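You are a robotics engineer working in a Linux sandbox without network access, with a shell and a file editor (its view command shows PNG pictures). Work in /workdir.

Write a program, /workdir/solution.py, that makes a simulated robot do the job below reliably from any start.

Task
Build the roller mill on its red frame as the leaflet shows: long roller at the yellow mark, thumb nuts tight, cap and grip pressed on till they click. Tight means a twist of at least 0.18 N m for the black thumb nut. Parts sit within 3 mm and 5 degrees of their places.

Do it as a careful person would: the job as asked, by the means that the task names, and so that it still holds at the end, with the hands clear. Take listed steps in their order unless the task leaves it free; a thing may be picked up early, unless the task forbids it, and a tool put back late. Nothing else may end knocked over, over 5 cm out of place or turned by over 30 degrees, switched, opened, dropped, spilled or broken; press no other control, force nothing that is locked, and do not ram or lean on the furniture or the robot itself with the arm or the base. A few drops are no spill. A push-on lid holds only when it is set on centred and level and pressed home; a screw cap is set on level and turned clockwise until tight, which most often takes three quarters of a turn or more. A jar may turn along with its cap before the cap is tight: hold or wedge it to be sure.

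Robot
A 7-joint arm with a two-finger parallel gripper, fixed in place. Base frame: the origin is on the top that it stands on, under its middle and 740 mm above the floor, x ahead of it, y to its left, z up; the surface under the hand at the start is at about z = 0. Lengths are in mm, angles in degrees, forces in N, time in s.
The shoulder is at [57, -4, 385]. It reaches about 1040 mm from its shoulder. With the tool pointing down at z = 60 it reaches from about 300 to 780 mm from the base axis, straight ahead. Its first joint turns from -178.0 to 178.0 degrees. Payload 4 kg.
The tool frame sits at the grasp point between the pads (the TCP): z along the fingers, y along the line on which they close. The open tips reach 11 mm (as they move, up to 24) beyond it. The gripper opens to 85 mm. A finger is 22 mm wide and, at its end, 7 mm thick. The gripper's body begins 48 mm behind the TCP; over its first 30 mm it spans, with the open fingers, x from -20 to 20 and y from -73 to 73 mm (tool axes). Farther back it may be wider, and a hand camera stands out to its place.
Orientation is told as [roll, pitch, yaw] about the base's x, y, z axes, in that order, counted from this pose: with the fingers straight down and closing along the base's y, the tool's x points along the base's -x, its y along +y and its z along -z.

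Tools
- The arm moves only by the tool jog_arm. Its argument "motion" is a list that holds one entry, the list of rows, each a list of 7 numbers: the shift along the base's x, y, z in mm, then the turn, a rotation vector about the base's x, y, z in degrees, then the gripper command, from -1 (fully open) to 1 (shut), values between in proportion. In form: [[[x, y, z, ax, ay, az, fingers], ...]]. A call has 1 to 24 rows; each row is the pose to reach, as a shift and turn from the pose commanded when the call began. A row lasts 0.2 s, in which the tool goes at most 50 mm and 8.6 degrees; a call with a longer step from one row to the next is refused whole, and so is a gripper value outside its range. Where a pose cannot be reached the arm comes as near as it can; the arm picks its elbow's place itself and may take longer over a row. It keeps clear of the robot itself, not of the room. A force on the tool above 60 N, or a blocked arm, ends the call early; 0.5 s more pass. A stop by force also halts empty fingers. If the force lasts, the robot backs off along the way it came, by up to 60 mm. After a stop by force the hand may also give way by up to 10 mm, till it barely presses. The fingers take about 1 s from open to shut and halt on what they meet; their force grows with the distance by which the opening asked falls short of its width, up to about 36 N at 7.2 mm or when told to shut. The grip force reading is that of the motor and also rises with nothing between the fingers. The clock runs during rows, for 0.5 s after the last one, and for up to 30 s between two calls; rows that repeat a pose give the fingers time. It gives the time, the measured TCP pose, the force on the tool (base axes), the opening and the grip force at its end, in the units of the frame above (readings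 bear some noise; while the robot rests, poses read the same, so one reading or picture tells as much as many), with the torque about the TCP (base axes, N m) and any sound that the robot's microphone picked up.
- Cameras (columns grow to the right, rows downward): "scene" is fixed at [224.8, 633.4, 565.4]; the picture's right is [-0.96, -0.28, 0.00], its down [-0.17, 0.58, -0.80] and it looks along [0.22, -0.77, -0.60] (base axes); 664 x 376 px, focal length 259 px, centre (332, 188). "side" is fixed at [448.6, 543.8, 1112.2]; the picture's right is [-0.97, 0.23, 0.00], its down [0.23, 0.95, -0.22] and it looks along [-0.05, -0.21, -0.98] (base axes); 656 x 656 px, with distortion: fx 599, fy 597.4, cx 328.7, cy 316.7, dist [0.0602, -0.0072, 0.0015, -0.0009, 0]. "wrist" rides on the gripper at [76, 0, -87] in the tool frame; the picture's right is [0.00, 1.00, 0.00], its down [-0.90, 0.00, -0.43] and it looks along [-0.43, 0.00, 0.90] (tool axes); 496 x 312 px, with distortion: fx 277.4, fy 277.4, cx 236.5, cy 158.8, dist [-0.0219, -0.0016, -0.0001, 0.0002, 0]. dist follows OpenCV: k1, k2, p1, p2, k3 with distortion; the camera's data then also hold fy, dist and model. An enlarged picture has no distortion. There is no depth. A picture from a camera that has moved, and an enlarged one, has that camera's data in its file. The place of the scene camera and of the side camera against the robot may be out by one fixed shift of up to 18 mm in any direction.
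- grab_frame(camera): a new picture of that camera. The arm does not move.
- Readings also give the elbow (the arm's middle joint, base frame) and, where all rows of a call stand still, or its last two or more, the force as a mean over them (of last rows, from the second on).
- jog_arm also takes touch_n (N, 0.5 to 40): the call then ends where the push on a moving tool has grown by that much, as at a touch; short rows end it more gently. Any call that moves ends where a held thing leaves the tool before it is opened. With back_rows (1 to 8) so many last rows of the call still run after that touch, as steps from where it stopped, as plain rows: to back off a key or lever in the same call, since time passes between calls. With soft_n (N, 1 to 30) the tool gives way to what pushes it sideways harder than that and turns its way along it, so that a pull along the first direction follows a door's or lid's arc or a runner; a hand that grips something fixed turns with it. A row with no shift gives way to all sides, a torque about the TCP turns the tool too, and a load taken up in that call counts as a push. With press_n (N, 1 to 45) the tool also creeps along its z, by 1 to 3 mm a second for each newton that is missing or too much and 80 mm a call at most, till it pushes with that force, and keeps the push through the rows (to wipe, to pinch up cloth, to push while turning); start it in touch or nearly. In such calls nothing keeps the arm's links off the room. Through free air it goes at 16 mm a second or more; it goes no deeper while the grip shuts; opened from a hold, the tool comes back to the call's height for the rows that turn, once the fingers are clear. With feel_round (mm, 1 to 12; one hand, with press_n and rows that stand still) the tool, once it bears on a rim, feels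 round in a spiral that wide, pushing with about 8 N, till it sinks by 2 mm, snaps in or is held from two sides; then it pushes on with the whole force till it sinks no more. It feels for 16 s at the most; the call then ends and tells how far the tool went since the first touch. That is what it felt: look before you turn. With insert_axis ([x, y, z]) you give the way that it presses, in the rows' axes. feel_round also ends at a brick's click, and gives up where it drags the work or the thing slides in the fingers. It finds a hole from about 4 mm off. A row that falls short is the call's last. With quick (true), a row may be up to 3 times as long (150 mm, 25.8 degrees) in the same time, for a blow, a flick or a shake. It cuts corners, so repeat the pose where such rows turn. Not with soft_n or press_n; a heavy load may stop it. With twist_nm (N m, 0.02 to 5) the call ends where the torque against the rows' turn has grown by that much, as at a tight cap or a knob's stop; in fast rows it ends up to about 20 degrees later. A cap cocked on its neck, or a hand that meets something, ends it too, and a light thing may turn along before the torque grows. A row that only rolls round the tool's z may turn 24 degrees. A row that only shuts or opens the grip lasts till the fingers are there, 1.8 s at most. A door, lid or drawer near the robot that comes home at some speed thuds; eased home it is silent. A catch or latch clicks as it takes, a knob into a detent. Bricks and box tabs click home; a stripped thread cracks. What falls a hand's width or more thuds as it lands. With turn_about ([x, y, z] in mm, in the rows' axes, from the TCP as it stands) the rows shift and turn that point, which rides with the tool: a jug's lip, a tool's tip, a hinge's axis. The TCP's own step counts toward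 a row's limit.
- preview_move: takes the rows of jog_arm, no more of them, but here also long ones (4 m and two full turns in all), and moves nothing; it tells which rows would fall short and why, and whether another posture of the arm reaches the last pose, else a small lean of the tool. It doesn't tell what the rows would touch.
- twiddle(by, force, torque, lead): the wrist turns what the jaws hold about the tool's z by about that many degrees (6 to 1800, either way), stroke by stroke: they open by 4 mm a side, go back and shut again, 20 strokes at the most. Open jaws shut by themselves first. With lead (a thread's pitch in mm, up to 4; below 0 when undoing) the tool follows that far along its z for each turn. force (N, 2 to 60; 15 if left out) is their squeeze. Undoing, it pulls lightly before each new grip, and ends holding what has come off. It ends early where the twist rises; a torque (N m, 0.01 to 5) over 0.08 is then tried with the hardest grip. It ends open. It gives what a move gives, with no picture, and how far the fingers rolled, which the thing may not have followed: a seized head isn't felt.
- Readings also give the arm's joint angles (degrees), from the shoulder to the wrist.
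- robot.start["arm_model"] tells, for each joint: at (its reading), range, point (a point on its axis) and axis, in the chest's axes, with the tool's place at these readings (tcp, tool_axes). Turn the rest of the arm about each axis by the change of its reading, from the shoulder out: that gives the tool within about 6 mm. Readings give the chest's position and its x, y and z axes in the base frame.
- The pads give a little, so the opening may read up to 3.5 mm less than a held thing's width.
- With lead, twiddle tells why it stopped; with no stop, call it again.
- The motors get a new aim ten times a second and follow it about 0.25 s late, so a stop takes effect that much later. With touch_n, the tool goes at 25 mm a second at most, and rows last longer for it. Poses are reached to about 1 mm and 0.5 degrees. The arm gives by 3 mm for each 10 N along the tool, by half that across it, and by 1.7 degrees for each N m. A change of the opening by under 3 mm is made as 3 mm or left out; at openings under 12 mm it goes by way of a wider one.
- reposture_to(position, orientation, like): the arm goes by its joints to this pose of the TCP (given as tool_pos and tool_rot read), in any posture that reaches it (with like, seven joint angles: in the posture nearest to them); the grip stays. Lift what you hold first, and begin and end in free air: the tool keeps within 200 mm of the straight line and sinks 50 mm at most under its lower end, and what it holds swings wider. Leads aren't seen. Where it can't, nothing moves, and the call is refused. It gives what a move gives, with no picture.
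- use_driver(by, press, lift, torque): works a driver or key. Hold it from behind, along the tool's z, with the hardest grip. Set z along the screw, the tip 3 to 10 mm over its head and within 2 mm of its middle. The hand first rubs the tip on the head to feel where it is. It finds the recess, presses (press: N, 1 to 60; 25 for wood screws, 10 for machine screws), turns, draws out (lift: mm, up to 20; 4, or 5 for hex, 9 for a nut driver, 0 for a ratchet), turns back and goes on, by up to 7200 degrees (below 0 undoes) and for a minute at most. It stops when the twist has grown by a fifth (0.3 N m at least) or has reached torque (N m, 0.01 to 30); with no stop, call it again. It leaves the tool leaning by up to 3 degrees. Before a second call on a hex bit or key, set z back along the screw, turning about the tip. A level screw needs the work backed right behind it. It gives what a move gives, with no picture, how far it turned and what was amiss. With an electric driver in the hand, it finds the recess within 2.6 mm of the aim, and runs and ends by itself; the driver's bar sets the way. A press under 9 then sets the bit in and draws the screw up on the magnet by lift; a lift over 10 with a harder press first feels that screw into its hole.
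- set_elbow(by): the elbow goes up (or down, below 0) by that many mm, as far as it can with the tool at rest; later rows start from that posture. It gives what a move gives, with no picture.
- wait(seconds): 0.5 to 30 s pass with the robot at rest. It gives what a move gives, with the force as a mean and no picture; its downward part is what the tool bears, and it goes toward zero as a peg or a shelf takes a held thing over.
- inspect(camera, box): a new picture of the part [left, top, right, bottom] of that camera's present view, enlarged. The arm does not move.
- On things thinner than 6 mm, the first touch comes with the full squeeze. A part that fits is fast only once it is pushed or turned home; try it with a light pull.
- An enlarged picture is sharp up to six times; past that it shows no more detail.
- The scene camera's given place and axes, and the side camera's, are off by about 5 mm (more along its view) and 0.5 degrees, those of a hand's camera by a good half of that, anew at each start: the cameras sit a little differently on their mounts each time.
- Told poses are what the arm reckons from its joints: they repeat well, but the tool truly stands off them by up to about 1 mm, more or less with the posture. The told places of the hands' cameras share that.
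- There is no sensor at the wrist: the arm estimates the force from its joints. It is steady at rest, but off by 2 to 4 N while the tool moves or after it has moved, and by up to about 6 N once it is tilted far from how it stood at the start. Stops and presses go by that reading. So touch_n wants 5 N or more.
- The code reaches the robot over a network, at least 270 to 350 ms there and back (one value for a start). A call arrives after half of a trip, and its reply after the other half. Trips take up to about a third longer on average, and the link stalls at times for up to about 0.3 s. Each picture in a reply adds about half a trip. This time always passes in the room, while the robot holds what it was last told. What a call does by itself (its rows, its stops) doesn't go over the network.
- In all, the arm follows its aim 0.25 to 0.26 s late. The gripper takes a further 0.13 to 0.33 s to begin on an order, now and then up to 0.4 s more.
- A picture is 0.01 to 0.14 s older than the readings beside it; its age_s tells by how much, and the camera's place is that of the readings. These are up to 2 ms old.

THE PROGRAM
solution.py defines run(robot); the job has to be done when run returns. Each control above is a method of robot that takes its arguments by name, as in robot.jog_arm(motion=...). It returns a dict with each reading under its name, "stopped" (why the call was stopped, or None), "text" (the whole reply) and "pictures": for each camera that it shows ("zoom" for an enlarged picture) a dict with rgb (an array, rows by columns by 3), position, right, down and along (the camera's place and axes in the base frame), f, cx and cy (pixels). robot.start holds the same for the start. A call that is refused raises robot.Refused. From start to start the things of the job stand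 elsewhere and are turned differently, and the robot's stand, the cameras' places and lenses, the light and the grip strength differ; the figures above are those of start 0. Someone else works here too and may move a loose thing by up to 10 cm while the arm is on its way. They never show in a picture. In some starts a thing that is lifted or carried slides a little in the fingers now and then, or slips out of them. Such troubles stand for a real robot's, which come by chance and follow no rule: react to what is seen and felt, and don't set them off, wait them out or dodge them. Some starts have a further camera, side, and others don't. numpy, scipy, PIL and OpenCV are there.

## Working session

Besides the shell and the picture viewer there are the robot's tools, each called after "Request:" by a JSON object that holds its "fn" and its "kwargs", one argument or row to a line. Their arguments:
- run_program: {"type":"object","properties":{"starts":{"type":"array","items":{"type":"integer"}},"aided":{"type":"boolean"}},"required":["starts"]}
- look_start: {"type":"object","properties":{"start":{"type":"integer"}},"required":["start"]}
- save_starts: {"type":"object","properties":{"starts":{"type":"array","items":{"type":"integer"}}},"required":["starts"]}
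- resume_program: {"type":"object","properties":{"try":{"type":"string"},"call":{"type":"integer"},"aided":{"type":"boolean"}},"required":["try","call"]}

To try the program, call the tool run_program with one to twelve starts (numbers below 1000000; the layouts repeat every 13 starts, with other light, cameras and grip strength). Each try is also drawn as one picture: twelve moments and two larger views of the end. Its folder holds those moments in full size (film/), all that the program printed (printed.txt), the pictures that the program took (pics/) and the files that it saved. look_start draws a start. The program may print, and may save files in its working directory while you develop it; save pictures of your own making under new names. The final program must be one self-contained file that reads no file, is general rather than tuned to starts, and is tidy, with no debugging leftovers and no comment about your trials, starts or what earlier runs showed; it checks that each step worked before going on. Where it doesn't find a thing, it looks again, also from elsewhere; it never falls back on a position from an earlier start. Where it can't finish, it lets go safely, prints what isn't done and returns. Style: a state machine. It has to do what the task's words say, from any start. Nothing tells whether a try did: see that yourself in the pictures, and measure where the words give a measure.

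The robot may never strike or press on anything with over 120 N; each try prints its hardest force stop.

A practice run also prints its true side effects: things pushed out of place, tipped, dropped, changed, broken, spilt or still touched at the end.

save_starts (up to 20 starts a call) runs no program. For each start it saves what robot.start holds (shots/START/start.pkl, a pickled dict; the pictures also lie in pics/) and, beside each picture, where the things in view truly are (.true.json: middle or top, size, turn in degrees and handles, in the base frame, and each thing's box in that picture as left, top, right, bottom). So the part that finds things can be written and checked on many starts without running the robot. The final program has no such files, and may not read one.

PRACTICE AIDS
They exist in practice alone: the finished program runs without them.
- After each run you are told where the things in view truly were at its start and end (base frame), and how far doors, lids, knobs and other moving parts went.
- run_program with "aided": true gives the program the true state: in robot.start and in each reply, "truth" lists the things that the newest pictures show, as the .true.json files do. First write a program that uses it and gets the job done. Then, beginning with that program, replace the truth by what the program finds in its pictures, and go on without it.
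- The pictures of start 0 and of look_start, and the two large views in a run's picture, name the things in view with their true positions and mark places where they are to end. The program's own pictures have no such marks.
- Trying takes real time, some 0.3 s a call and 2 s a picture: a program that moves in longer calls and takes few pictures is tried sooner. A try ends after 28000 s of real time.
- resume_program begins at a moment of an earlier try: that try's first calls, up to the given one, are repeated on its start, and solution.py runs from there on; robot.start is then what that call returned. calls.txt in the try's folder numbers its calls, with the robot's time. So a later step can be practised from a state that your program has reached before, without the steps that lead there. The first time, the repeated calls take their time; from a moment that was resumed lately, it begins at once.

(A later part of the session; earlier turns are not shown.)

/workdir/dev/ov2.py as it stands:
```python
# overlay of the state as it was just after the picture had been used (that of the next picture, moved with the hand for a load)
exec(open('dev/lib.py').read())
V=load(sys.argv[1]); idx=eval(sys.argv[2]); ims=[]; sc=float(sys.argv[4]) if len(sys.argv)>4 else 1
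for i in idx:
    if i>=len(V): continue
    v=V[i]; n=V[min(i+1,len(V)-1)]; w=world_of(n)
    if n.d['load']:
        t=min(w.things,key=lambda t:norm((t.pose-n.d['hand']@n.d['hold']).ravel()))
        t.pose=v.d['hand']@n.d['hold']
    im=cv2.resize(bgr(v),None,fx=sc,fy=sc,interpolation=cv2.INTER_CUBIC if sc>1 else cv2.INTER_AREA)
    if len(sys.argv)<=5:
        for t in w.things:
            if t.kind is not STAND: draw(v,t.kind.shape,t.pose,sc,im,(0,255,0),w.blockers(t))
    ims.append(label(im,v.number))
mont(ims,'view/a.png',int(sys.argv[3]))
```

Request:
{"fn": "run_program", "kwargs": {
  "starts": [76,77,78,79,80,81,82,83,84,85,86,87]
}}

```text
start 76: the program ran to its end; ended at 2098 s after 842 calls; force stops 0; side effects: none; picture: runs/042_start76/film.png
truly, at the start (base frame, mm): bronze bush middle [327.0, 362.0, 9.0], turned 122.0 degrees; bronze bush middle [385.0, 357.0, 9.0], turned 94.0 degrees; long drive roller middle [725.0, 117.0, 69.0], turned 34.0 degrees; roller washer middle [715.0, 322.0, 39.0], turned 180.0 degrees; spacer tube middle [770.0, 322.0, 65.0], turned 180.0 degrees; cheek panel middle [770.0, 207.0, 65.0], turned 180.0 degrees; roller gear middle [393.0, 106.0, 10.0], turned -42.0 degrees; bronze bush middle [513.0, 148.0, 9.0], turned -172.0 degrees; bronze bush middle [610.0, 409.0, 9.0], turned 26.0 degrees; short idler roller middle [643.0, 121.0, 60.0], turned -158.0 degrees; roller washer middle [715.0, 267.0, 39.0], turned 180.0 degrees; spacer tube middle [770.0, 267.0, 65.0], turned 180.0 degrees; cheek panel middle [720.0, 207.0, 65.0], turned 180.0 degrees; roller gear middle [219.0, 308.0, 10.0], turned 3.0 degrees; bearing plate middle [238.0, 127.0, 6.0], turned 112.0 degrees;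 crank arm middle [-21.0, 377.0, 18.0], turned -69.0 degrees
truly, at the end (base frame, mm): bronze bush middle [407.0, 220.0, 115.0], turned 142.0 degrees; bronze bush middle [373.0, 219.0, 29.0], turned 33.0 degrees; long drive roller middle [407.0, 219.0, 93.0], turned 60.0 degrees; roller washer middle [373.0, 220.0, 101.0], turned -166.0 degrees; spacer tube middle [324.0, 220.0, 67.0], turned -48.0 degrees; cheek panel middle [349.0, 220.0, 67.0], turned 0.0 degrees; roller gear middle [407.0, 219.0, 134.0], turned -64.0 degrees; bronze bush middle [407.0, 220.0, 29.0], turned 160.0 degrees; bronze bush middle [373.0, 219.0, 115.0], turned 37.0 degrees; short idler roller middle [373.0, 219.0, 84.0], turned -137.0 degrees; roller washer middle [407.0, 219.0, 101.0], turned -164.0 degrees; spacer tube middle [456.0, 220.0, 67.0], turned 150.0 degrees; cheek panel middle [432.0, 220.0, 67.0], turned -180.0 degrees; roller gear middle [373.0, 219.0, 134.0], turned -70.0 degrees; bearing plate middle [390.0, 220.0, 110.0], turned 0.0 degrees; crank arm middle [423.0, 249.0, 161.0], turned 61.0 degrees
The mill is built.

start 77: the program ran to its end; ended at 2167 s after 824 calls; force stops 0; side effects: none; picture: runs/042_start77/film.png
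truly, at the start (base frame, mm): bronze bush middle [418.0, 303.0, 9.0], turned 62.0 degrees; bronze bush middle [374.0, 366.0, 9.0], turned 160.0 degrees; long drive roller middle [689.0, 133.0, 69.0], turned -107.0 degrees; roller washer middle [666.0, 347.0, 39.0], turned -169.0 degrees; spacer tube middle [720.0, 357.0, 65.0], turned -169.0 degrees; cheek panel middle [741.0, 244.0, 65.0], turned -169.0 degrees; roller gear middle [373.0, 111.0, 10.0], turned 36.0 degrees; bronze bush middle [817.0, 339.0, 9.0], turned 62.0 degrees; bronze bush middle [330.0, 337.0, 9.0], turned 7.0 degrees; short idler roller middle [614.0, 161.0, 60.0], turned 98.0 degrees; roller washer middle [676.0, 293.0, 39.0], turned -169.0 degrees; spacer tube middle [730.0, 303.0, 65.0], turned -169.0 degrees; cheek panel middle [692.0, 235.0, 65.0], turned -169.0 degrees; roller gear middle [255.0, 299.0, 10.0], turned -72.0 degrees; bearing plate middle [194.0, 168.0, 6.0], turned 143.0 degrees; crank arm middle [224.0, 390.0, 18.0], turned -26.0 degrees
truly, at the end (base frame, mm): bronze bush middle [407.0, 220.0, 29.0], turned 28.0 degrees; bronze bush middle [407.0, 220.0, 115.0], turned 141.0 degrees; long drive roller middle [407.0, 220.0, 93.0], turned -118.0 degrees; roller washer middle [373.0, 220.0, 101.0], turned 169.0 degrees; spacer tube middle [324.0, 221.0, 67.0], turned 135.0 degrees; cheek panel middle [349.0, 220.0, 67.0], turned -180.0 degrees; roller gear middle [407.0, 220.0, 134.0], turned 56.0 degrees; bronze bush middle [372.0, 220.0, 115.0], turned -14.0 degrees; bronze bush middle [373.0, 220.0, 29.0], turned -9.0 degrees; short idler roller middle [372.0, 220.0, 84.0], turned 108.0 degrees; roller washer middle [407.0, 220.0, 101.0], turned 168.0 degrees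; spacer tube middle [456.0, 220.0, 67.0], turned 153.0 degrees; cheek panel middle [432.0, 220.0, 67.0], turned -180.0 degrees; roller gear middle [372.0, 220.0, 134.0], turned 170.0 degrees; bearing plate middle [390.0, 220.0, 110.0], turned 180.0 degrees; crank arm middle [424.0, 250.0, 161.0], turned 61.0 degrees
bearing plate: the part would not go in
The mill is built.

start 78: the program ran to its end; ended at 2454 s after 910 calls; force stops 0; side effects: none; picture: runs/042_start78/film.png
truly, at the start (base frame, mm): bronze bush middle [414.0, 332.0, 9.0], turned 148.0 degrees; bronze bush middle [415.0, 63.0, 9.0], turned -7.0 degrees; long drive roller middle [679.0, 78.0, 69.0], turned 147.0 degrees; roller washer middle [647.0, 317.0, 39.0], turned -177.0 degrees; spacer tube middle [702.0, 319.0, 65.0], turned -177.0 degrees; cheek panel middle [707.0, 205.0, 65.0], turned -177.0 degrees; roller gear middle [-14.0, 263.0, 10.0], turned -135.0 degrees; bronze bush middle [472.0, 323.0, 9.0], turned -22.0 degrees; bronze bush middle [269.0, 394.0, 9.0], turned 139.0 degrees; short idler roller middle [579.0, 137.0, 60.0], turned 40.0 degrees; roller washer middle [649.0, 262.0, 39.0], turned -177.0 degrees; spacer tube middle [704.0, 265.0, 65.0], turned -177.0 degrees; cheek panel middle [657.0, 202.0, 65.0], turned -177.0 degrees; roller gear middle [150.0, 95.0, 10.0], turned 156.0 degrees; bearing plate middle [300.0, 48.0, 6.0], turned 174.0 degrees; crank arm middle [-126.0, 186.0, 18.0], turned -152.0 degrees
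truly, at the end (base frame, mm): bronze bush middle [356.0, 170.0, 29.0], turned 91.0 degrees; bronze bush middle [322.0, 170.0, 115.0], turned -118.0 degrees; long drive roller middle [356.0, 170.0, 93.0], turned -180.0 degrees; roller washer middle [323.0, 170.0, 101.0], turned 178.0 degrees; spacer tube middle [274.0, 170.0, 67.0], turned 132.0 degrees; cheek panel middle [299.0, 170.0, 67.0], turned 180.0 degrees; roller gear middle [356.0, 171.0, 134.0], turned 117.0 degrees; bronze bush middle [323.0, 170.0, 29.0], turned 98.0 degrees; bronze bush middle [357.0, 170.0, 115.0], turned 113.0 degrees; short idler roller middle [323.0, 170.0, 84.0], turned 73.0 degrees; roller washer middle [356.0, 171.0, 101.0], turned 135.0 degrees; spacer tube middle [405.0, 170.0, 67.0], turned -166.0 degrees; cheek panel middle [382.0, 170.0, 67.0], turned -180.0 degrees; roller gear middle [323.0, 170.0, 134.0], turned 140.0 degrees; bearing plate middle [339.0, 171.0, 110.0], turned 180.0 degrees; crank arm middle [373.0, 200.0, 161.0], turned 60.0 degrees
upper bush on the short roller: the part slipped out of the fingers
The mill is built.

start 79: the program ran to its end; ended at 1841 s after 724 calls; force stops 0; side effects: none; picture: runs/042_start79/film.png
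truly, at the start (base frame, mm): bronze bush middle [644.0, 418.0, 9.0], turned -129.0 degrees; bronze bush middle [641.0, 83.0, 9.0], turned 56.0 degrees; long drive roller middle [735.0, 135.0, 69.0], turned 125.0 degrees; roller washer middle [683.0, 337.0, 39.0], turned 178.0 degrees; spacer tube middle [738.0, 335.0, 65.0], turned 178.0 degrees; cheek panel middle [733.0, 220.0, 65.0], turned 178.0 degrees; roller gear middle [415.0, 386.0, 10.0], turned 25.0 degrees; bronze bush middle [383.0, 103.0, 9.0], turned -61.0 degrees; bronze bush middle [483.0, 129.0, 9.0], turned -26.0 degrees; short idler roller middle [595.0, 133.0, 60.0], turned 35.0 degrees; roller washer middle [680.0, 282.0, 39.0], turned 178.0 degrees; spacer tube middle [735.0, 280.0, 65.0], turned 178.0 degrees; cheek panel middle [683.0, 222.0, 65.0], turned 178.0 degrees; roller gear middle [63.0, 306.0, 10.0], turned -3.0 degrees; bearing plate middle [249.0, 103.0, 6.0], turned 164.0 degrees; crank arm middle [175.0, 251.0, 18.0], turned -61.0 degrees
truly, at the end (base frame, mm): bronze bush middle [373.0, 220.0, 115.0], turned -116.0 degrees; bronze bush middle [407.0, 219.0, 115.0], turned 71.0 degrees; long drive roller middle [407.0, 219.0, 93.0], turned 121.0 degrees; roller washer middle [373.0, 220.0, 101.0], turned -168.0 degrees; spacer tube middle [324.0, 220.0, 67.0], turned 119.0 degrees; cheek panel middle [349.0, 220.0, 67.0], turned 0.0 degrees; roller gear middle [407.0, 219.0, 134.0], turned -63.0 degrees; bronze bush middle [373.0, 220.0, 29.0], turned -150.0 degrees; bronze bush middle [407.0, 220.0, 29.0], turned 24.0 degrees; short idler roller middle [373.0, 220.0, 84.0], turned 72.0 degrees; roller washer middle [406.0, 220.0, 101.0], turned -178.0 degrees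; spacer tube middle [456.0, 220.0, 67.0], turned 135.0 degrees; cheek panel middle [432.0, 220.0, 67.0], turned -180.0 degrees; roller gear middle [373.0, 220.0, 134.0], turned 77.0 degrees; bearing plate middle [390.0, 220.0, 110.0], turned 180.0 degrees; crank arm middle [423.0, 249.0, 161.0], turned 61.0 degrees
The mill is built.

start 80: the program ran to its end; ended at 1912 s after 759 calls; force stops 0; side effects: none; picture: runs/042_start80/film.png
truly, at the start (base frame, mm): bronze bush middle [448.0, 82.0, 9.0], turned -46.0 degrees; bronze bush middle [817.0, 356.0, 9.0], turned -24.0 degrees; long drive roller middle [562.0, 153.0, 69.0], turned 168.0 degrees; roller washer middle [697.0, 260.0, 39.0], turned -159.0 degrees; spacer tube middle [749.0, 280.0, 65.0], turned -159.0 degrees; cheek panel middle [790.0, 172.0, 65.0], turned -159.0 degrees; roller gear middle [257.0, 354.0, 10.0], turned -113.0 degrees; bronze bush middle [387.0, 432.0, 9.0], turned 41.0 degrees; bronze bush middle [476.0, 316.0, 9.0], turned 138.0 degrees; short idler roller middle [481.0, 144.0, 60.0], turned 103.0 degrees; roller washer middle [717.0, 208.0, 39.0], turned -159.0 degrees; spacer tube middle [769.0, 228.0, 65.0], turned -159.0 degrees; cheek panel middle [744.0, 154.0, 65.0], turned -159.0 degrees; roller gear middle [365.0, 49.0, 10.0], turned -31.0 degrees; bearing plate middle [191.0, 107.0, 6.0], turned -163.0 degrees; crank arm middle [-31.0, 285.0, 18.0], turned -90.0 degrees
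truly, at the end (base frame, mm): bronze bush middle [373.0, 220.0, 29.0], turned -123.0 degrees; bronze bush middle [373.0, 220.0, 115.0], turned -100.0 degrees; long drive roller middle [407.0, 220.0, 93.0], turned -119.0 degrees; roller washer middle [407.0, 220.0, 101.0], turned -119.0 degrees; spacer tube middle [456.0, 220.0, 67.0], turned 165.0 degrees; cheek panel middle [349.0, 220.0, 67.0], turned 0.0 degrees; roller gear middle [373.0, 221.0, 134.0], turned 169.0 degrees; bronze bush middle [407.0, 220.0, 115.0], turned 20.0 degrees; bronze bush middle [407.0, 220.0, 29.0], turned 134.0 degrees; short idler roller middle [373.0, 221.0, 84.0], turned 108.0 degrees; roller washer middle [373.0, 221.0, 101.0], turned -162.0 degrees; spacer tube middle [324.0, 220.0, 67.0], turned 150.0 degrees; cheek panel middle [432.0, 220.0, 67.0], turned -180.0 degrees; roller gear middle [407.0, 220.0, 134.0], turned -65.0 degrees; bearing plate middle [390.0, 220.0, 110.0], turned -180.0 degrees; crank arm middle [424.0, 250.0, 161.0], turned 61.0 degrees
cheek panel at the marked side: the cheek panel at the marked side does not sit in its place
The mill is built.

start 81: the program ran to its end; ended at 5333 s after 2046 calls; force stops 0; side effects: none; picture: runs/042_start81/film.png
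truly, at the start (base frame, mm): bronze bush middle [357.0, 435.0, 9.0], turned 121.0 degrees; bronze bush middle [506.0, 493.0, 9.0], turned 87.0 degrees; long drive roller middle [705.0, 185.0, 69.0], turned -128.0 degrees; roller washer middle [698.0, 397.0, 39.0], turned 173.0 degrees; spacer tube middle [753.0, 390.0, 65.0], turned 173.0 degrees; cheek panel middle [738.0, 276.0, 65.0], turned 173.0 degrees; roller gear middle [455.0, 162.0, 10.0], turned 164.0 degrees; bronze bush middle [491.0, 363.0, 9.0], turned -66.0 degrees; bronze bush middle [487.0, 257.0, 23.0], turned -34.0 degrees; short idler roller middle [589.0, 125.0, 60.0], turned -35.0 degrees; roller washer middle [691.0, 342.0, 39.0], turned 173.0 degrees; spacer tube middle [746.0, 335.0, 65.0], turned 173.0 degrees; cheek panel middle [689.0, 282.0, 65.0], turned 173.0 degrees; roller gear middle [35.0, 480.0, 10.0], turned 87.0 degrees; bearing plate middle [261.0, 138.0, 6.0], turned 19.0 degrees; crank arm middle [114.0, 458.0, 18.0], turned 78.0 degrees
truly, at the end (base frame, mm): bronze bush middle [406.0, 270.0, 115.0], turned 98.0 degrees; bronze bush middle [373.0, 270.0, 115.0], turned 149.0 degrees; long drive roller middle [406.0, 270.0, 93.0], turned -113.0 degrees; roller washer middle [374.0, 270.0, 101.0], turned 161.0 degrees; spacer tube middle [324.0, 270.0, 67.0], turned 135.0 degrees; cheek panel middle [349.0, 270.0, 67.0], turned -180.0 degrees; roller gear middle [455.0, 162.0, 10.0], turned 164.0 degrees; bronze bush middle [373.0, 270.0, 29.0], turned -93.0 degrees; bronze bush middle [406.0, 270.0, 29.0], turned -21.0 degrees; short idler roller middle [374.0, 270.0, 84.0], turned -35.0 degrees; roller washer middle [406.0, 270.0, 101.0], turned -174.0 degrees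; spacer tube middle [456.0, 269.0, 67.0], turned 133.0 degrees; cheek panel middle [432.0, 270.0, 67.0], turned 180.0 degrees; roller gear middle [35.0, 480.0, 10.0], turned 87.0 degrees; bearing plate middle [390.0, 270.0, 110.0], turned 0.0 degrees; crank arm middle [114.0, 458.0, 18.0], turned 78.0 degrees
upper bush on the short roller: the part slipped out of the fingers
upper bush on the short roller: the fingers met something
thumb nut at the other side: the part slipped out of the fingers
thumb nut at the other side: the nut did not run down and tighten
thumb nut at the other side: the nut did not run down and tighten
thumb nut at the other side: the nut did not run down and tighten
thumb nut at the other side: the nut did not run down and tighten
thumb nut at the other side: the thumb nut is no longer there
thumb nut at the other side: the thumb nut is no longer there
thumb nut at the other side: the nut did not run down and tighten
thumb nut at the other side: the part slipped out of the fingers
thumb nut at the other side: the thumb nut is no longer there
thumb nut at the other side: the nut did not run down and tighten
thumb nut at the other side: the nut did not run down and tighten
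Not done: thumb nut at the other side, gear on the long roller, gear on the short roller, crank, grip, cap

start 82: the program ran to its end; ended at 2003 s after 769 calls; force stops 0; side effects: none; picture: runs/042_start82/film.png
truly, at the start (base frame, mm): bronze bush middle [354.0, 487.0, 9.0], turned -174.0 degrees; bronze bush middle [503.0, 184.0, 9.0], turned 57.0 degrees; long drive roller middle [665.0, 167.0, 69.0], turned 113.0 degrees; roller washer middle [653.0, 375.0, 39.0], turned -178.0 degrees; spacer tube middle [708.0, 377.0, 65.0], turned -178.0 degrees; cheek panel middle [712.0, 262.0, 65.0], turned -178.0 degrees; roller gear middle [1.0, 286.0, 10.0], turned -157.0 degrees; bronze bush middle [506.0, 452.0, 9.0], turned -130.0 degrees; bronze bush middle [417.0, 126.0, 9.0], turned -139.0 degrees; short idler roller middle [568.0, 132.0, 60.0], turned 22.0 degrees; roller washer middle [655.0, 320.0, 39.0], turned -178.0 degrees; spacer tube middle [710.0, 322.0, 65.0], turned -178.0 degrees; cheek panel middle [662.0, 260.0, 65.0], turned -178.0 degrees; roller gear middle [173.0, 353.0, 10.0], turned 4.0 degrees; bearing plate middle [177.0, 119.0, 6.0], turned -178.0 degrees; crank arm middle [54.0, 429.0, 18.0], turned 97.0 degrees
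truly, at the end (base frame, mm): bronze bush middle [357.0, 269.0, 115.0], turned -154.0 degrees; bronze bush middle [322.0, 270.0, 29.0], turned -155.0 degrees; long drive roller middle [357.0, 269.0, 93.0], turned -176.0 degrees; roller washer middle [322.0, 269.0, 101.0], turned -165.0 degrees; spacer tube middle [274.0, 270.0, 67.0], turned 120.0 degrees; cheek panel middle [299.0, 270.0, 67.0], turned -180.0 degrees; roller gear middle [322.0, 269.0, 134.0], turned -71.0 degrees; bronze bush middle [322.0, 269.0, 115.0], turned -155.0 degrees; bronze bush middle [357.0, 269.0, 29.0], turned 139.0 degrees; short idler roller middle [322.0, 269.0, 84.0], turned 44.0 degrees; roller washer middle [356.0, 269.0, 101.0], turned 169.0 degrees; spacer tube middle [406.0, 270.0, 67.0], turned 149.0 degrees; cheek panel middle [382.0, 270.0, 67.0], turned -180.0 degrees; roller gear middle [357.0, 269.0, 134.0], turned -63.0 degrees; bearing plate middle [340.0, 270.0, 110.0], turned 180.0 degrees; crank arm middle [372.0, 299.0, 161.0], turned 62.0 degrees
The mill is built.

start 83: the program ran to its end; ended at 1848 s after 753 calls; force stops 0; side effects: none; picture: runs/042_start83/film.png
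truly, at the start (base frame, mm): bronze bush middle [420.0, -195.0, 9.0], turned -96.0 degrees; bronze bush middle [692.0, 12.0, 9.0], turned 80.0 degrees; long drive roller middle [560.0, -312.0, 69.0], turned 61.0 degrees; roller washer middle [744.0, -205.0, 39.0], turned 136.0 degrees; spacer tube middle [783.0, -243.0, 65.0], turned 136.0 degrees; cheek panel middle [703.0, -326.0, 65.0], turned 136.0 degrees; roller gear middle [330.0, -85.0, 10.0], turned -54.0 degrees; bronze bush middle [813.0, -150.0, 9.0], turned 49.0 degrees; bronze bush middle [523.0, -3.0, 9.0], turned -65.0 degrees; short idler roller middle [478.0, -250.0, 60.0], turned 36.0 degrees; roller washer middle [705.0, -244.0, 39.0], turned 136.0 degrees; spacer tube middle [745.0, -283.0, 65.0], turned 136.0 degrees; cheek panel middle [667.0, -291.0, 65.0], turned 136.0 degrees; roller gear middle [303.0, 246.0, 10.0], turned 103.0 degrees; bearing plate middle [218.0, 152.0, 6.0], turned 163.0 degrees; crank arm middle [257.0, 292.0, 18.0], turned 44.0 degrees
truly, at the end (base frame, mm): bronze bush middle [419.0, -37.0, 29.0], turned -170.0 degrees; bronze bush middle [443.0, -61.0, 115.0], turned 91.0 degrees; long drive roller middle [443.0, -61.0, 93.0], turned 133.0 degrees; roller washer middle [418.0, -37.0, 101.0], turned 138.0 degrees; spacer tube middle [384.0, -2.0, 67.0], turned 74.0 degrees; cheek panel middle [402.0, -20.0, 67.0], turned 135.0 degrees; roller gear middle [443.0, -61.0, 134.0], turned 70.0 degrees; bronze bush middle [418.0, -37.0, 115.0], turned -20.0 degrees; bronze bush middle [443.0, -61.0, 29.0], turned -128.0 degrees; short idler roller middle [418.0, -37.0, 84.0], turned 62.0 degrees; roller washer middle [443.0, -61.0, 101.0], turned 164.0 degrees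; spacer tube middle [478.0, -96.0, 67.0], turned 123.0 degrees; cheek panel middle [461.0, -79.0, 67.0], turned 135.0 degrees; roller gear middle [418.0, -37.0, 134.0], turned -172.0 degrees; bearing plate middle [431.0, -49.0, 110.0], turned 135.0 degrees; crank arm middle [476.0, -52.0, 161.0], turned 14.0 degrees
thumb nut at the other side: the thumb nut is no longer there
The mill is built.

start 84: the program ran to its end; ended at 2946 s after 1193 calls; force stops 0; side effects: none; picture: runs/042_start84/film.png
truly, at the start (base frame, mm): bronze bush middle [514.0, 427.0, 10.0], turned 12.0 degrees; bronze bush middle [519.0, 322.0, 9.0], turned 130.0 degrees; long drive roller middle [621.0, 95.0, 69.0], turned -161.0 degrees; roller washer middle [729.0, 309.0, 39.0], turned 165.0 degrees; spacer tube middle [782.0, 294.0, 65.0], turned 165.0 degrees; cheek panel middle [752.0, 183.0, 65.0], turned 165.0 degrees; roller gear middle [479.0, 384.0, 10.0], turned 106.0 degrees; bronze bush middle [688.0, 110.0, 9.0], turned 96.0 degrees; bronze bush middle [489.0, 133.0, 9.0], turned -124.0 degrees; short idler roller middle [588.0, 91.0, 16.0], turned -11.0 degrees; roller washer middle [715.0, 256.0, 39.0], turned 165.0 degrees; spacer tube middle [768.0, 241.0, 65.0], turned 165.0 degrees; cheek panel middle [704.0, 197.0, 65.0], turned 165.0 degrees; roller gear middle [251.0, 291.0, 10.0], turned 96.0 degrees; bearing plate middle [183.0, 128.0, 6.0], turned -6.0 degrees; crank arm middle [85.0, 272.0, 18.0], turned 65.0 degrees
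truly, at the end (base frame, mm): bronze bush middle [373.0, 220.0, 115.0], turned -87.0 degrees; bronze bush middle [373.0, 220.0, 29.0], turned 88.0 degrees; long drive roller middle [407.0, 219.0, 93.0], turned -125.0 degrees; roller washer middle [373.0, 220.0, 101.0], turned 152.0 degrees; spacer tube middle [324.0, 220.0, 67.0], turned -46.0 degrees; cheek panel middle [349.0, 220.0, 67.0], turned 180.0 degrees; roller gear middle [373.0, 220.0, 134.0], turned 50.0 degrees; bronze bush middle [407.0, 220.0, 115.0], turned 94.0 degrees; bronze bush middle [407.0, 219.0, 29.0], turned -107.0 degrees; short idler roller middle [373.0, 220.0, 84.0], turned -13.0 degrees; roller washer middle [407.0, 219.0, 101.0], turned 175.0 degrees; spacer tube middle [456.0, 220.0, 67.0], turned 119.0 degrees; cheek panel middle [432.0, 220.0, 67.0], turned -180.0 degrees; roller gear middle [407.0, 219.0, 134.0], turned -6.0 degrees; bearing plate middle [390.0, 220.0, 110.0], turned 0.0 degrees; crank arm middle [427.0, 248.0, 160.0], turned 55.0 degrees
gear on the short roller: the gear is no longer there
grip: the part would not go in
grip: the part would not go in
grip: the part would not go in
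grip: the part would not go in
grip: the part would not go in
grip: the part would not go in
grip: the part would not go in
grip: the part would not go in
grip: the part would not go in
grip: the part would not go in
Not done: grip, cap

start 85: the program ran to its end; ended at 2172 s after 839 calls; force stops 0; side effects: none; picture: runs/042_start85/film.png
truly, at the start (base frame, mm): bronze bush middle [365.0, 373.0, 9.0], turned 88.0 degrees; bronze bush middle [536.0, 294.0, 9.0], turned 145.0 degrees; long drive roller middle [656.0, 167.0, 69.0], turned 33.0 degrees; roller washer middle [696.0, 374.0, 39.0], turned 176.0 degrees; spacer tube middle [751.0, 370.0, 65.0], turned 176.0 degrees; cheek panel middle [743.0, 255.0, 65.0], turned 176.0 degrees; roller gear middle [161.0, 403.0, 10.0], turned -103.0 degrees; bronze bush middle [751.0, 176.0, 9.0], turned 20.0 degrees; bronze bush middle [774.0, 460.0, 9.0], turned -94.0 degrees; short idler roller middle [577.0, 166.0, 60.0], turned 13.0 degrees; roller washer middle [692.0, 319.0, 39.0], turned 176.0 degrees; spacer tube middle [747.0, 315.0, 65.0], turned 176.0 degrees; cheek panel middle [693.0, 259.0, 65.0], turned 176.0 degrees; roller gear middle [-61.0, 326.0, 10.0], turned -62.0 degrees; bearing plate middle [90.0, 301.0, 6.0], turned -170.0 degrees; crank arm middle [408.0, 425.0, 18.0], turned 70.0 degrees
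truly, at the end (base frame, mm): bronze bush middle [407.0, 270.0, 115.0], turned -42.0 degrees; bronze bush middle [372.0, 270.0, 115.0], turned 154.0 degrees; long drive roller middle [407.0, 270.0, 93.0], turned 61.0 degrees; roller washer middle [373.0, 270.0, 101.0], turned 147.0 degrees; spacer tube middle [324.0, 270.0, 67.0], turned 134.0 degrees; cheek panel middle [349.0, 270.0, 67.0], turned 0.0 degrees; roller gear middle [407.0, 270.0, 134.0], turned 176.0 degrees; bronze bush middle [407.0, 270.0, 29.0], turned 28.0 degrees; bronze bush middle [372.0, 270.0, 29.0], turned 51.0 degrees; short idler roller middle [372.0, 270.0, 84.0], turned 13.0 degrees; roller washer middle [407.0, 270.0, 101.0], turned 165.0 degrees; spacer tube middle [456.0, 270.0, 67.0], turned 134.0 degrees; cheek panel middle [432.0, 270.0, 67.0], turned -180.0 degrees; roller gear middle [372.0, 270.0, 134.0], turned -161.0 degrees; bearing plate middle [390.0, 270.0, 110.0], turned 180.0 degrees; crank arm middle [424.0, 299.0, 161.0], turned 60.0 degrees
The mill is built.

start 86: the program ran to its end; ended at 95 s after 27 calls; force stops 0; side effects: none; picture: runs/042_start86/film.png
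truly, at the start (base frame, mm): bronze bush middle [330.0, 303.0, 9.0], turned -8.0 degrees; bronze bush middle [424.0, 333.0, 9.0], turned -113.0 degrees; long drive roller middle [618.0, 95.0, 69.0], turned -173.0 degrees; roller washer middle [669.0, 299.0, 39.0], turned -178.0 degrees; spacer tube middle [724.0, 301.0, 65.0], turned -178.0 degrees; cheek panel middle [728.0, 186.0, 65.0], turned -178.0 degrees; roller gear middle [468.0, 109.0, 10.0], turned 57.0 degrees; bronze bush middle [796.0, 338.0, 9.0], turned 12.0 degrees; bronze bush middle [640.0, 381.0, 9.0], turned 89.0 degrees; short idler roller middle [553.0, 90.0, 60.0], turned 94.0 degrees; roller washer middle [671.0, 244.0, 39.0], turned -178.0 degrees; spacer tube middle [726.0, 246.0, 65.0], turned -178.0 degrees; cheek panel middle [678.0, 185.0, 65.0], turned -178.0 degrees; roller gear middle [187.0, 291.0, 10.0], turned 146.0 degrees; bearing plate middle [-72.0, 307.0, 6.0], turned 1.0 degrees; crank arm middle [278.0, 88.0, 18.0], turned -64.0 degrees
truly, at the end (base frame, mm): bronze bush middle [330.0, 303.0, 9.0], turned -8.0 degrees; bronze bush middle [424.0, 333.0, 9.0], turned -113.0 degrees; long drive roller middle [618.0, 95.0, 69.0], turned -173.0 degrees; roller washer middle [669.0, 299.0, 39.0], turned -178.0 degrees; spacer tube middle [724.0, 301.0, 65.0], turned -178.0 degrees; cheek panel middle [728.0, 186.0, 65.0], turned -178.0 degrees; roller gear middle [468.0, 109.0, 10.0], turned 57.0 degrees; bronze bush middle [796.0, 338.0, 9.0], turned 12.0 degrees; bronze bush middle [640.0, 381.0, 9.0], turned 89.0 degrees; short idler roller middle [553.0, 90.0, 60.0], turned 94.0 degrees; roller washer middle [671.0, 244.0, 39.0], turned -178.0 degrees; spacer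 tube middle [726.0, 246.0, 65.0], turned -178.0 degrees; cheek panel middle [678.0, 185.0, 65.0], turned -178.0 degrees; roller gear middle [187.0, 291.0, 10.0], turned 146.0 degrees; bearing plate middle [-72.0, 307.0, 6.0], turned 1.0 degrees; crank arm middle [278.0, 88.0, 18.0], turned -64.0 degrees
bush at the marked side: the frame was not found
bush at the marked side: the frame was not found
bush at the marked side: the frame was not found
bush at the marked side: the frame was not found
bush at the marked side: the frame was not found
bush at the marked side: the frame was not found
bush at the marked side: the frame was not found
bush at the marked side: the frame was not found
bush at the marked side: the frame was not found
bush at the marked side: the frame was not found
bush at the marked side: the frame was not found
bush at the marked side: the frame was not found
Not done: bush at the marked side, bush at the other side, cheek panel at the marked side, cheek panel at the other side, long roller, short roller, washer on the long roller, washer on the short roller, spacer tube at the marked side, spacer tube at the other side, bearing plate, upper bush on the long roller, upper bush on the short roller, thumb nut at the marked side, thumb nut at the other side, gear on the long roller, gear on the short roller, crank, grip, cap

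start 87: the program ran to its end; ended at 2110 s after 791 calls; force stops 0; side effects: none; picture: runs/042_start87/film.png
truly, at the start (base frame, mm): bronze bush middle [469.0, 25.0, 9.0], turned -119.0 degrees; bronze bush middle [602.0, 24.0, 9.0], turned 139.0 degrees; long drive roller middle [559.0, -35.0, 69.0], turned 7.0 degrees; roller washer middle [736.0, 259.0, 39.0], turned 179.0 degrees; spacer tube middle [791.0, 258.0, 65.0], turned 179.0 degrees; cheek panel middle [790.0, 143.0, 65.0], turned 179.0 degrees; roller gear middle [381.0, 294.0, 10.0], turned 136.0 degrees; bronze bush middle [457.0, 231.0, 9.0], turned -175.0 degrees; bronze bush middle [392.0, 25.0, 9.0], turned -110.0 degrees; short idler roller middle [519.0, 33.0, 16.0], turned -179.0 degrees; roller washer middle [736.0, 204.0, 39.0], turned 179.0 degrees; spacer tube middle [791.0, 203.0, 65.0], turned 179.0 degrees; cheek panel middle [740.0, 144.0, 65.0], turned 179.0 degrees; roller gear middle [192.0, 241.0, 10.0], turned -110.0 degrees; bearing plate middle [230.0, -14.0, 6.0], turned -176.0 degrees; crank arm middle [150.0, 132.0, 18.0], turned -135.0 degrees
truly, at the end (base frame, mm): bronze bush middle [373.0, 120.0, 29.0], turned 2.0 degrees; bronze bush middle [373.0, 120.0, 115.0], turned -176.0 degrees; long drive roller middle [407.0, 120.0, 93.0], turned 59.0 degrees; roller washer middle [373.0, 121.0, 101.0], turned 176.0 degrees; spacer tube middle [324.0, 120.0, 67.0], turned -29.0 degrees; cheek panel middle [349.0, 120.0, 67.0], turned 0.0 degrees; roller gear middle [407.0, 120.0, 134.0], turned 120.0 degrees; bronze bush middle [407.0, 120.0, 115.0], turned -168.0 degrees; bronze bush middle [407.0, 120.0, 29.0], turned 164.0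 degrees; short idler roller middle [373.0, 121.0, 84.0], turned -169.0 degrees; roller washer middle [407.0, 120.0, 101.0], turned 179.0 degrees; spacer tube middle [456.0, 120.0, 67.0], turned 151.0 degrees; cheek panel middle [432.0, 120.0, 67.0], turned 180.0 degrees; roller gear middle [372.0, 121.0, 134.0], turned -167.0 degrees; bearing plate middle [390.0, 120.0, 110.0], turned -180.0 degrees; crank arm middle [424.0, 149.0, 161.0], turned 60.0 degrees
upper bush on the long roller: the fingers did not close on the part
The mill is built.
```

```bash
cd /workdir; cut -c1-200 runs/042_start86/log.txt | head -24
```

```text
[0]    read 0.0 [461.   -3.  373.3] F [0. 0. 0.] gap 85.1  
[0] STATE FIND_ROOM bush at the marked side
[1]    read 1.4 [461.   -3.2 380. ] F [-0.8 -0.2 -0.4] gap 85.1  
[4]   no route to [286.19 202.5  357.19] [ 32.9   -3.1    0.   120.61 -10.75  54.73  52.72]
[5]   no route to [283.87 202.33 357.19] [ 30.59  -0.75   0.   118.38 -13.16  58.77  75.9 ]
[6]   no route to [288.43 201.86 357.19] [ 36.67  -4.71   0.   122.06  -6.02  51.76  26.61]
[7]   no route to [281.75 201.38 357.19] [ 29.84   1.92   0.   115.68 -13.48  63.09  96.36]
[10]   no route to [290.31 200.49 357.19] [ 41.32  -5.24   0.   122.52   0.35  50.72  -1.51]
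[10] TROUBLE the frame was not found 
[10] STATE RECOVER bush at the marked side
[12]    read 6.7 [461.   -3.2 380. ] F [-0.8 -0.2 -0.4] gap 85.1  
[12] STATE FIND_ROOM bush at the marked side
[13]    read 7.7 [461.   -3.2 380. ] F [-0.7 -0.2 -0.4] gap 85.1  
[21]   no route to [286.19 202.5  357.19] [ 32.9   -3.1    0.   120.61 -10.75  54.73  52.72]
[22]   no route to [283.87 202.33 357.19] [ 30.59  -0.75   0.   118.38 -13.16  58.77  75.9 ]
[23]   no route to [288.43 201.86 357.19] [ 36.67  -4.71   0.   122.06  -6.02  51.76  26.61]
[24]   no route to [281.75 201.38 357.19] [ 29.84   1.92   0.   115.68 -13.48  63.09  96.36]
[25]   no route to [290.31 200.49 357.19] [ 41.32  -5.24   0.   122.52   0.35  50.72  -1.51]
[25] TROUBLE the frame was not found 
[25] STATE RECOVER bush at the marked side
[27]    read 13.2 [461.   -3.2 380. ] F [-0.8  0.  -0.3] gap 85.1  
[27] STATE FIND_ROOM bush at the marked side
[28]    read 14.4 [461.   -3.2 380. ] F [-0.6 -0.4 -0.4] gap 85.1  
[41]   no route to [286.19 202.5  357.19] [ 32.9   -3.1    0.   120.61 -10.75  54.73  52.72]
```

```bash
cd /workdir && grep -n "" runs/042_start81/log.txt | sed -n '/STATE TAKE thumb nut at the other/,$p' | grep -v " read \|settle\|travel\|identify" | cut -c1-190 | head -130
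```

```text
796:[1941] STATE TAKE thumb nut at the other side
802:[1946]   upended 0.36 as it is 0.61
803:[1946]   refit 176 thumb nut match 0.61 by [ 0.34  1.02 -0.  ] [-0. -0. -0.]
809:[1953]   load 177 thumb nut match 0.62 by [ 0.   -0.06  0.02] [-0.23  0.34  0.  ] gap 27.6 F -1.4
810:[1953] STATE FIT thumb nut at the other side
813:[1956] TROUBLE the part slipped out of the fingers 
814:[1956] STATE RECOVER thumb nut at the other side
816:[1957] STATE FIND_PARTS thumb nut at the other side
825:[1991]   second look 179 180 thumb nut [378.7  358.87   8.12] tilt 0.0 score 0.6 from 0.61
826:[1991] found thumb nut [378.7  358.87   8.12] 0.0 0.6 
827:[1991] STATE PLAN thumb nut at the other side
828:[1992]   plan thumb nut [378.7  358.87   8.12] tilt 0.0 lean 0.0 direct Care(wary=6, room=0.8, air=18.0, drops=(0, 1))
829:[1992] STATE TAKE thumb nut at the other side
834:[2001]   upended 0.4 as it is 0.41
835:[2001]   refit 181 thumb nut match 0.41 by [0.95 3.03 0.  ] [ 0.  0. -0.]
841:[2009]   load poor 182 0.37
842:[2019]   load 182 thumb nut match 0.48 by [-3.83  0.06  6.88] [-0.07  1.56  0.01] gap 27.3 F -0.8
843:[2019] STATE FIT thumb nut at the other side
848:[2029]   load 184 thumb nut match 0.57 by [-0.02  0.    0.22] [ 0.05  0.24 -0.01] gap 27.3 F -1.6
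849:[2030]   mill 185 match 0.84 off home [0.76 0.47 0.18] 0.06
850:[2031]   sight 186 frame match 0.66 by [ 0.06  0.1  -0.  ] -0.0
860:[2039]   lowered to [-0.16  0.09  6.61] above 6.5 F [ 1.7  0.4 -1.2]
861:[2039] STATE SCREW thumb nut at the other side
863:[2060]   nut now at [-0.28 -2.65 12.41] 160.0 tips 24.16
865:[2065]   nut now at [-0.18 -2.65 12.41] 90.0 tips 24.16
866:[2065] TROUBLE the nut did not run down and tighten 
867:[2065] STATE RECOVER thumb nut at the other side
870:[2070] STATE FIND_PARTS thumb nut at the other side
920:[2149]   mill 202 match 0.67 off home [ 0.33  0.78 -0.29] -0.0
921:[2150]   seat search 203 0.04 [ 0.35 -0.09 -0.51]
936:[2189]   second look 205 212 thumb nut [333.04 267.58 125.09] tilt 34.26 score 0.5 from 0.35
937:[2189] found thumb nut [333.04 267.58 125.09] 34.26 0.5 
938:[2189] STATE PLAN thumb nut at the other side
939:[2189]   plan thumb nut [333.04 267.58 125.09] tilt 34.26 lean 34.26 direct Care(wary=6, room=0.8, air=18.0, drops=(0, 1))
940:[2189] STATE TAKE thumb nut at the other side
945:[2199]   refit 213 thumb nut match 0.54 by [-0.4   0.34  0.02] [-0.    0.    1.98]
951:[2214]   load poor 214 0.5
952:[2220]   load 214 thumb nut match 0.54 by [-0.   -0.01  0.05] [-0.01 -1.05 -0.  ] gap 27.6 F -1.1
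953:[2220] STATE FIT thumb nut at the other side
957:[2230]   load 216 thumb nut match 0.57 by [0.08 0.03 0.07] [0.12 0.43 0.01] gap 27.6 F -0.3
958:[2232]   mill 217 match 0.84 off home [1.03 0.5  0.37] 0.06
959:[2233]   sight 218 frame match 0.6 by [0.1  0.08 0.  ] -0.0
965:[2241]   lowered to [ 0.05 -0.01  6.03] above 6.5 F [0.1 0.9 0.3]
966:[2241] STATE SCREW thumb nut at the other side
968:[2267]   nut now at [ 1.65  1.91 10.14] 340.0 tips 15.49
970:[2270]   nut now at [ 1.65  1.91 10.14] 90.0 tips 15.49
971:[2270] TROUBLE the nut did not run down and tighten 
972:[2270] STATE RECOVER thumb nut at the other side
975:[2272] STATE FIND_PARTS thumb nut at the other side
1026:[2368]   mill 234 match 0.69 off home [ 0.12  1.11 -0.36] 0.03
1027:[2370]   seat search 235 0.05 [ 0.31 -0.19 -0.22]
1042:[2419]   second look 238 244 thumb nut [352.5  285.44 118.91] tilt 1.56 score 0.36 from 0.58
1046:[2434]   second look 237 245 thumb nut [352.5  285.28 118.89] tilt 1.51 score 0.37 from 0.57
1050:[2446]   second look 239 246 thumb nut [352.19 285.41 118.41] tilt 2.46 score 0.35 from 0.44
1054:[2458]   second look 241 247 thumb nut [408.19 313.41  27.54] tilt 90.0 score 0.19 from 0.32
1088:[2535]   upended 0.62 as it is 0.78
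1089:[2535]   refit 270 gear match 0.78 by [-0.11  0.78  0.  ] [-0.    0.   -0.02]
1093:[2538]   upended 0.62 as it is 0.82
1094:[2538]   refit 271 cap match 0.82 by [0.17 0.2  0.  ] [-0.  0. -0.]
1098:[2541]   upended 0.46 as it is 0.62
1099:[2541]   refit 272 grip match 0.62 by [ 0.74 -0.02 -0.01] [-0.    0.   -0.21]
1103:[2544]   refit 273 crank match 0.75 by [-0.16  0.79  0.01] [-0.    0.   -0.06]
1107:[2547]   upended 0.63 as it is 0.71
1108:[2547]   refit 274 gear match 0.71 by [ 0.36 -0.4   0.  ] [-0.    0.    0.18]
1193:[2674]   mill 298 match 0.82 off home [ 0.46  0.73 -0.14] 0.0
1194:[2676]   seat search 299 0.07 [ 0.18  0.11 -0.4 ]
1234:[2755] found thumb nut [352.5  285.28 118.89] 1.51 0.37 
1235:[2755] STATE PLAN thumb nut at the other side
1236:[2756]   plan thumb nut [352.5  285.28 118.89] tilt 1.51 lean 1.51 direct Care(wary=6, room=0.8, air=18.0, drops=(0, 1))
1237:[2756] STATE TAKE thumb nut at the other side
1243:[2761]   upended 0.36 as it is 0.53
1244:[2761]   refit 330 thumb nut match 0.53 by [ 0.94  0.3  -0.01] [-0.  -0.   0.5]
1250:[2772]   load 331 thumb nut match 0.56 by [0.13 0.03 0.2 ] [ 0.33  1.26 -0.01] gap 28.0 F -0.7
1251:[2772] STATE FIT thumb nut at the other side
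1255:[2776]   load 332 thumb nut match 0.57 by [-0.1  -0.04  0.12] [ 0.19 -0.04 -0.02] gap 28.0 F -1.1
1256:[2777]   mill 333 match 0.83 off home [0.57 0.42 0.12] 0.06
1257:[2777]   sight 334 frame match 0.63 by [ 0.09  0.08 -0.  ] -0.0
1267:[2786]   lowered to [-0.38 -0.07  6.79] above 6.5 F [ 0.7 -0.9  0.9]
1268:[2786] STATE SCREW thumb nut at the other side
1270:[2804]   nut now at [-0.57 -0.55  5.7 ] 160.0 tips 13.16
1272:[2865]   nut now at [ 0.04 -1.9   6.8 ] 429.0 tips 14.11
1275:[2899]   nut now at [-0.27  0.19 13.21] 649.0 tips 18.83
1276:[2899] TROUBLE the nut did not run down and tighten 
1277:[2899] STATE RECOVER thumb nut at the other side
1281:[2902] STATE FIND_PARTS thumb nut at the other side
1339:[2997]   mill 350 match 0.75 off home [ 0.06  0.54 -0.41] -0.09
1340:[2998]   seat search 351 0.49 [-0.04 -0.07 -2.43]
1355:[3030]   second look 357 360 thumb nut [423.29 302.64 129.47] tilt 90.0 score 0.07 from 0.23
1389:[3085]   upended 0.62 as it is 0.78
1390:[3085]   refit 383 gear match 0.78 by [ 0.25 -0.19  0.01] [-0.    0.   -0.02]
1394:[3089]   upended 0.63 as it is 0.84
1395:[3089]   refit 384 cap match 0.84 by [-0.04  0.06 -0.  ] [-0.  0.  0.]
1399:[3092]   upended 0.45 as it is 0.62
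1400:[3092]   refit 385 grip match 0.62 by [ 0.19  0.27 -0.01] [-0.    0.    0.05]
1404:[3095]   refit 386 crank match 0.75 by [-0.23 -0.2   0.01] [-0.    0.    0.01]
1408:[3098]   upended 0.62 as it is 0.72
1409:[3098]   refit 387 gear match 0.72 by [0.12 0.41 0.  ] [-0.    0.   -0.03]
1495:[3208]   mill 411 match 0.85 off home [0.2  0.56 0.12] -0.03
1496:[3209]   seat search 412 0.5 [ 0.36 -0.32 -2.22]
1497:[3209] STATE PLAN thumb nut at the other side
1498:[3209]   plan thumb nut [324.21 270.06 121.23] tilt 1.75 lean 1.75 direct Care(wary=6, room=0.8, air=18.0, drops=(0, 1))
1499:[3209] STATE TAKE thumb nut at the other side
1504:[3212]   upended 0.44 as it is 0.49
1505:[3212]   refit 413 thumb nut match 0.49 by [0.85 1.55 0.01] [-0.    0.   -0.02]
1509:[3215] STATE SCREW thumb nut at the other side
1511:[3265]   nut now at [ 0.1  -0.52 -0.12] 940.0 tips 4.39
1514:[3310]   nut now at [0.19 0.18 6.1 ] 1660.0 tips 11.87
1517:[3358]   nut now at [-1.46 -0.12  5.41] 2200.0 tips 10.89
1519:[3371]   nut now at [-0.34  0.13 11.01] 260.0 tips 16.4
1520:[3371] TROUBLE the nut did not run down and tighten 
1521:[3371] STATE RECOVER thumb nut at the other side
1525:[3374] STATE FIND_PARTS thumb nut at the other side
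1579:[3443]   mill 427 match 0.85 off home [ 0.43  0.29 -0.13] 0.03
1580:[3444]   seat search 428 0.47 [ 0.63 -0.42 -1.19]
1624:[3499]   upended 0.62 as it is 0.8
1625:[3499]   refit 459 gear match 0.8 by [-0.58 -0.01  0.01] [-0.    0.   -0.01]
1629:[3502]   upended 0.62 as it is 0.8
1630:[3502]   refit 460 cap match 0.8 by [-0.17 -0.13  0.  ] [ 0.  0. -0.]
1634:[3505]   upended 0.5 as it is 0.67
1635:[3505]   refit 461 grip match 0.67 by [ 0.15 -0.51 -0.  ] [-0.    0.   -0.02]
1640:[3510]   refit 462 crank match 0.7 by [0.03 0.03 0.01] [0.   0.   0.28]
1644:[3512]   upended 0.62 as it is 0.72
1645:[3512]   refit 463 gear match 0.72 by [-0.06 -0.19  0.  ] [-0.    0.    0.05]
1727:[3618]   mill 486 match 0.84 off home [0.23 0.44 0.  ] 0.04
1728:[3618]   seat search 487 0.5 [ 0.03 -0.25 -1.89]
1768:[3667] found thumb nut [352.5  285.44 118.91] 1.56 0.36 
1769:[3667] STATE PLAN thumb nut at the other side
1770:[3667]   plan thumb nut [352.5  285.44 118.91] tilt 1.56 lean 1.56 direct Care(wary=6, room=0.8, air=18.0, drops=(0, 1))
1771:[3667] STATE TAKE thumb nut at the other side
1777:[3672]   upended 0.05 as it is 0.11
```

```bash
cd /workdir && export OMP_NUM_THREADS=1 && grep -n "" runs/042_start81/log.txt | sed -n '851,866p;960,972p;1262,1280p;1507,1522p' | cut -c1-260; python dev/ov2.py 42_81 "[182,184,186,187,214,218,219,334,335,351,412,413]" 4 0.75 raw
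```

```text
851:[2034]    read 1589.6 [328.6 269.4 167.3] F [ 0.5  1.3 -0.8] gap 27.3  
852:[2035]    read 1591.0 [328.2 269.3 167.1] F [0.1 1.1 0.2] gap 27.3  
853:[2035]     settle [ 0.35 -0.19  0.19] [ 0.08  0.2  -0.28]
854:[2036]    read 1592.2 [328.8 269.4 167.6] F [ 0.5  0.9 -1.3] gap 27.3  
855:[2037]    read 1593.5 [328.8 269.4 167.7] F [ 0.4  0.9 -1.2] gap 27.3  
856:[2037]     settle [-0.25 -0.29 -0.41] [ 0.17 -0.24  0.21]
857:[2037]    read 1594.7 [328.9 268.9 167.5] F [-0.1 -0.4 -0.8] gap 27.3  
858:[2038]    read 1596.1 [328.9 268.4 167.1] F [ 0.  -0.5 -0.8] gap 27.3  
859:[2039]    read 1598.6 [328.3 268.9 158.6] F [ 1.7  0.4 -1.2] gap 27.3  
860:[2039]   lowered to [-0.16  0.09  6.61] above 6.5 F [ 1.7  0.4 -1.2]
861:[2039] STATE SCREW thumb nut at the other side
862:[2060]    read 1621.0 [328.4 267.6 164.4] F [ 1.4 -0.1  0.8] gap 0.0 the grip shut on nothing fingers rolled: 160.0 | strokes: 2
863:[2060]   nut now at [-0.28 -2.65 12.41] 160.0 tips 24.16
864:[2065]    read 1623.4 [328.5 267.6 164.4] F [ 1.3 -0.1  0.6] gap 0.0 the jaws are shut, and hold nothing fingers rolled: 0.0 | strokes: 0
865:[2065]   nut now at [-0.18 -2.65 12.41] 90.0 tips 24.16
866:[2065] TROUBLE the nut did not run down and tighten 
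960:[2236]    read 1808.5 [321.9 270.8 160.5] F [ 1.2  0.9 -1.1] gap 27.6  
961:[2238]    read 1809.8 [321.9 270.9 160.7] F [ 1.2  1.  -1. ] gap 27.6  
962:[2238]     settle [-0.1   0.12  0.06] [-0.13 -0.07  0.11]
963:[2238]     settle [-0.1   0.12  0.06] [-0.13 -0.07  0.11]
964:[2241]    read 1812.4 [321.9 271.  151.5] F [0.1 0.9 0.3] gap 27.6  
965:[2241]   lowered to [ 0.05 -0.01  6.03] above 6.5 F [0.1 0.9 0.3]
966:[2241] STATE SCREW thumb nut at the other side
967:[2267]    read 1848.5 [323.3 271.8 155.6] F [ 0.2  0.  -1.5] gap 0.0 the grip shut on nothing fingers rolled: 340.0 | strokes: 3
968:[2267]   nut now at [ 1.65  1.91 10.14] 340.0 tips 15.49
969:[2270]    read 1850.8 [323.3 271.8 155.6] F [ 0.2 -0.1 -1.4] gap 0.0 the jaws are shut, and hold nothing fingers rolled: 0.0 | strokes: 0
970:[2270]   nut now at [ 1.65  1.91 10.14] 90.0 tips 15.49
971:[2270] TROUBLE the nut did not run down and tighten 
972:[2270] STATE RECOVER thumb nut at the other side
1262:[2782]    read 2414.0 [324.5 270.6 161.9] F [ 0.9 -2.3 -0.1] gap 28.0  
1263:[2782]     settle [ 0.23 -0.42  0.91] [ 0.33 -0.27  0.07]
1264:[2783]    read 2415.7 [325.  269.5 163.1] F [-0.5  0.2 -0.5] gap 28.0  
1265:[2784]    read 2417.0 [325.  269.5 162.9] F [-0.6  0.2 -0.5] gap 28.0  
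1266:[2786]    read 2419.5 [324.3 270.  154.3] F [ 0.7 -0.9  0.9] gap 28.0  
1267:[2786]   lowered to [-0.38 -0.07  6.79] above 6.5 F [ 0.7 -0.9  0.9]
1268:[2786] STATE SCREW thumb nut at the other side
1269:[2804]    read 2442.2 [324.2 269.7 153.2] F [-0.1 -0.2  0.3] gap 16.1 the grip shut on nothing fingers rolled: 160.0 | strokes: 2
1270:[2804]   nut now at [-0.57 -0.55  5.7 ] 160.0 tips 13.16
1271:[2865]    read 2505.7 [325.  268.5 154.3] F [ 0.1 -0.3 -0.3] gap 24.1  fingers rolled: -429.0 | strokes: 5
1272:[2865]   nut now at [ 0.04 -1.9   6.8 ] 429.0 tips 14.11
1273:[2867]    read 2507.6 [324.8 268.7 153.4] F [-0.6 -0.2  2.1] gap 14.7  
1274:[2899]    read 2542.2 [324.7 270.5 158.9] F [-0.7  0.6 -0.8] gap 14.7 it has come off its thread and is still held fingers rolled: -220.0 | strokes: 4
1275:[2899]   nut now at [-0.27  0.19 13.21] 649.0 tips 18.83
1276:[2899] TROUBLE the nut did not run down and tighten 
1277:[2899] STATE RECOVER thumb nut at the other side
1278:[2900]    read 2543.5 [324.6 270.5 158.8] F [-0.7  0.6 -0.8] gap 14.7  
1279:[2901]    read 2545.6 [324.6 270.5 158.8] F [-0.7  0.6 -0.6] gap 25.2  
1280:[2902]    read 2547.3 [324.8 270.1 170.9] F [-1.4 -0.2 -0.3] gap 25.2  
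1507:[3214]    read 3015.1 [325.3 271.8 141.8] F [ 2.4 -0.8 -0.8] gap 42.3  
1508:[3215]    read 3017.3 [325.3 271.7 141.8] F [ 2.  -1.1 -0.5] gap 27.6  
1509:[3215] STATE SCREW thumb nut at the other side
1510:[3265]    read 3081.8 [324.9 269.9 144.4] F [ 0.5 -0.9 -1. ] gap 41.3  fingers rolled: 940.0 | strokes: 6
1511:[3265]   nut now at [ 0.1  -0.52 -0.12] 940.0 tips 4.39
1512:[3265]    read 3083.0 [325.3 269.7 145.8] F [-0.1 -0.3 -0.1] gap 41.3  
1513:[3310]    read 3143.8 [324.4 270.6 151.8] F [ 1.  -1.8 -0.2] gap 40.9  fingers rolled: 720.0 | strokes: 5
1514:[3310]   nut now at [0.19 0.18 6.1 ] 1660.0 tips 11.87
1515:[3311]    read 3145.8 [324.2 270.2 146.4] F [-0.1  0.1 -1.8] gap 40.9  
1516:[3358]    read 3206.6 [323.2 270.6 151.1] F [ 0.7 -1.2 -1.5] gap 16.1 the grip shut on nothing fingers rolled: 540.0 | strokes: 4
1517:[3358]   nut now at [-1.46 -0.12  5.41] 2200.0 tips 10.89
1518:[3371]    read 3217.8 [324.3 270.9 156.7] F [ 1.1 -0.9 -1.5] gap 16.1 it has come off its thread and is still held fingers rolled: -260.0 | strokes: 2
1519:[3371]   nut now at [-0.34  0.13 11.01] 260.0 tips 16.4
1520:[3371] TROUBLE the nut did not run down and tighten 
1521:[3371] STATE RECOVER thumb nut at the other side
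1522:[3372]    read 3219.1 [324.3 270.9 156.6] F [ 1.1 -0.8 -1.5] gap 16.1  
```

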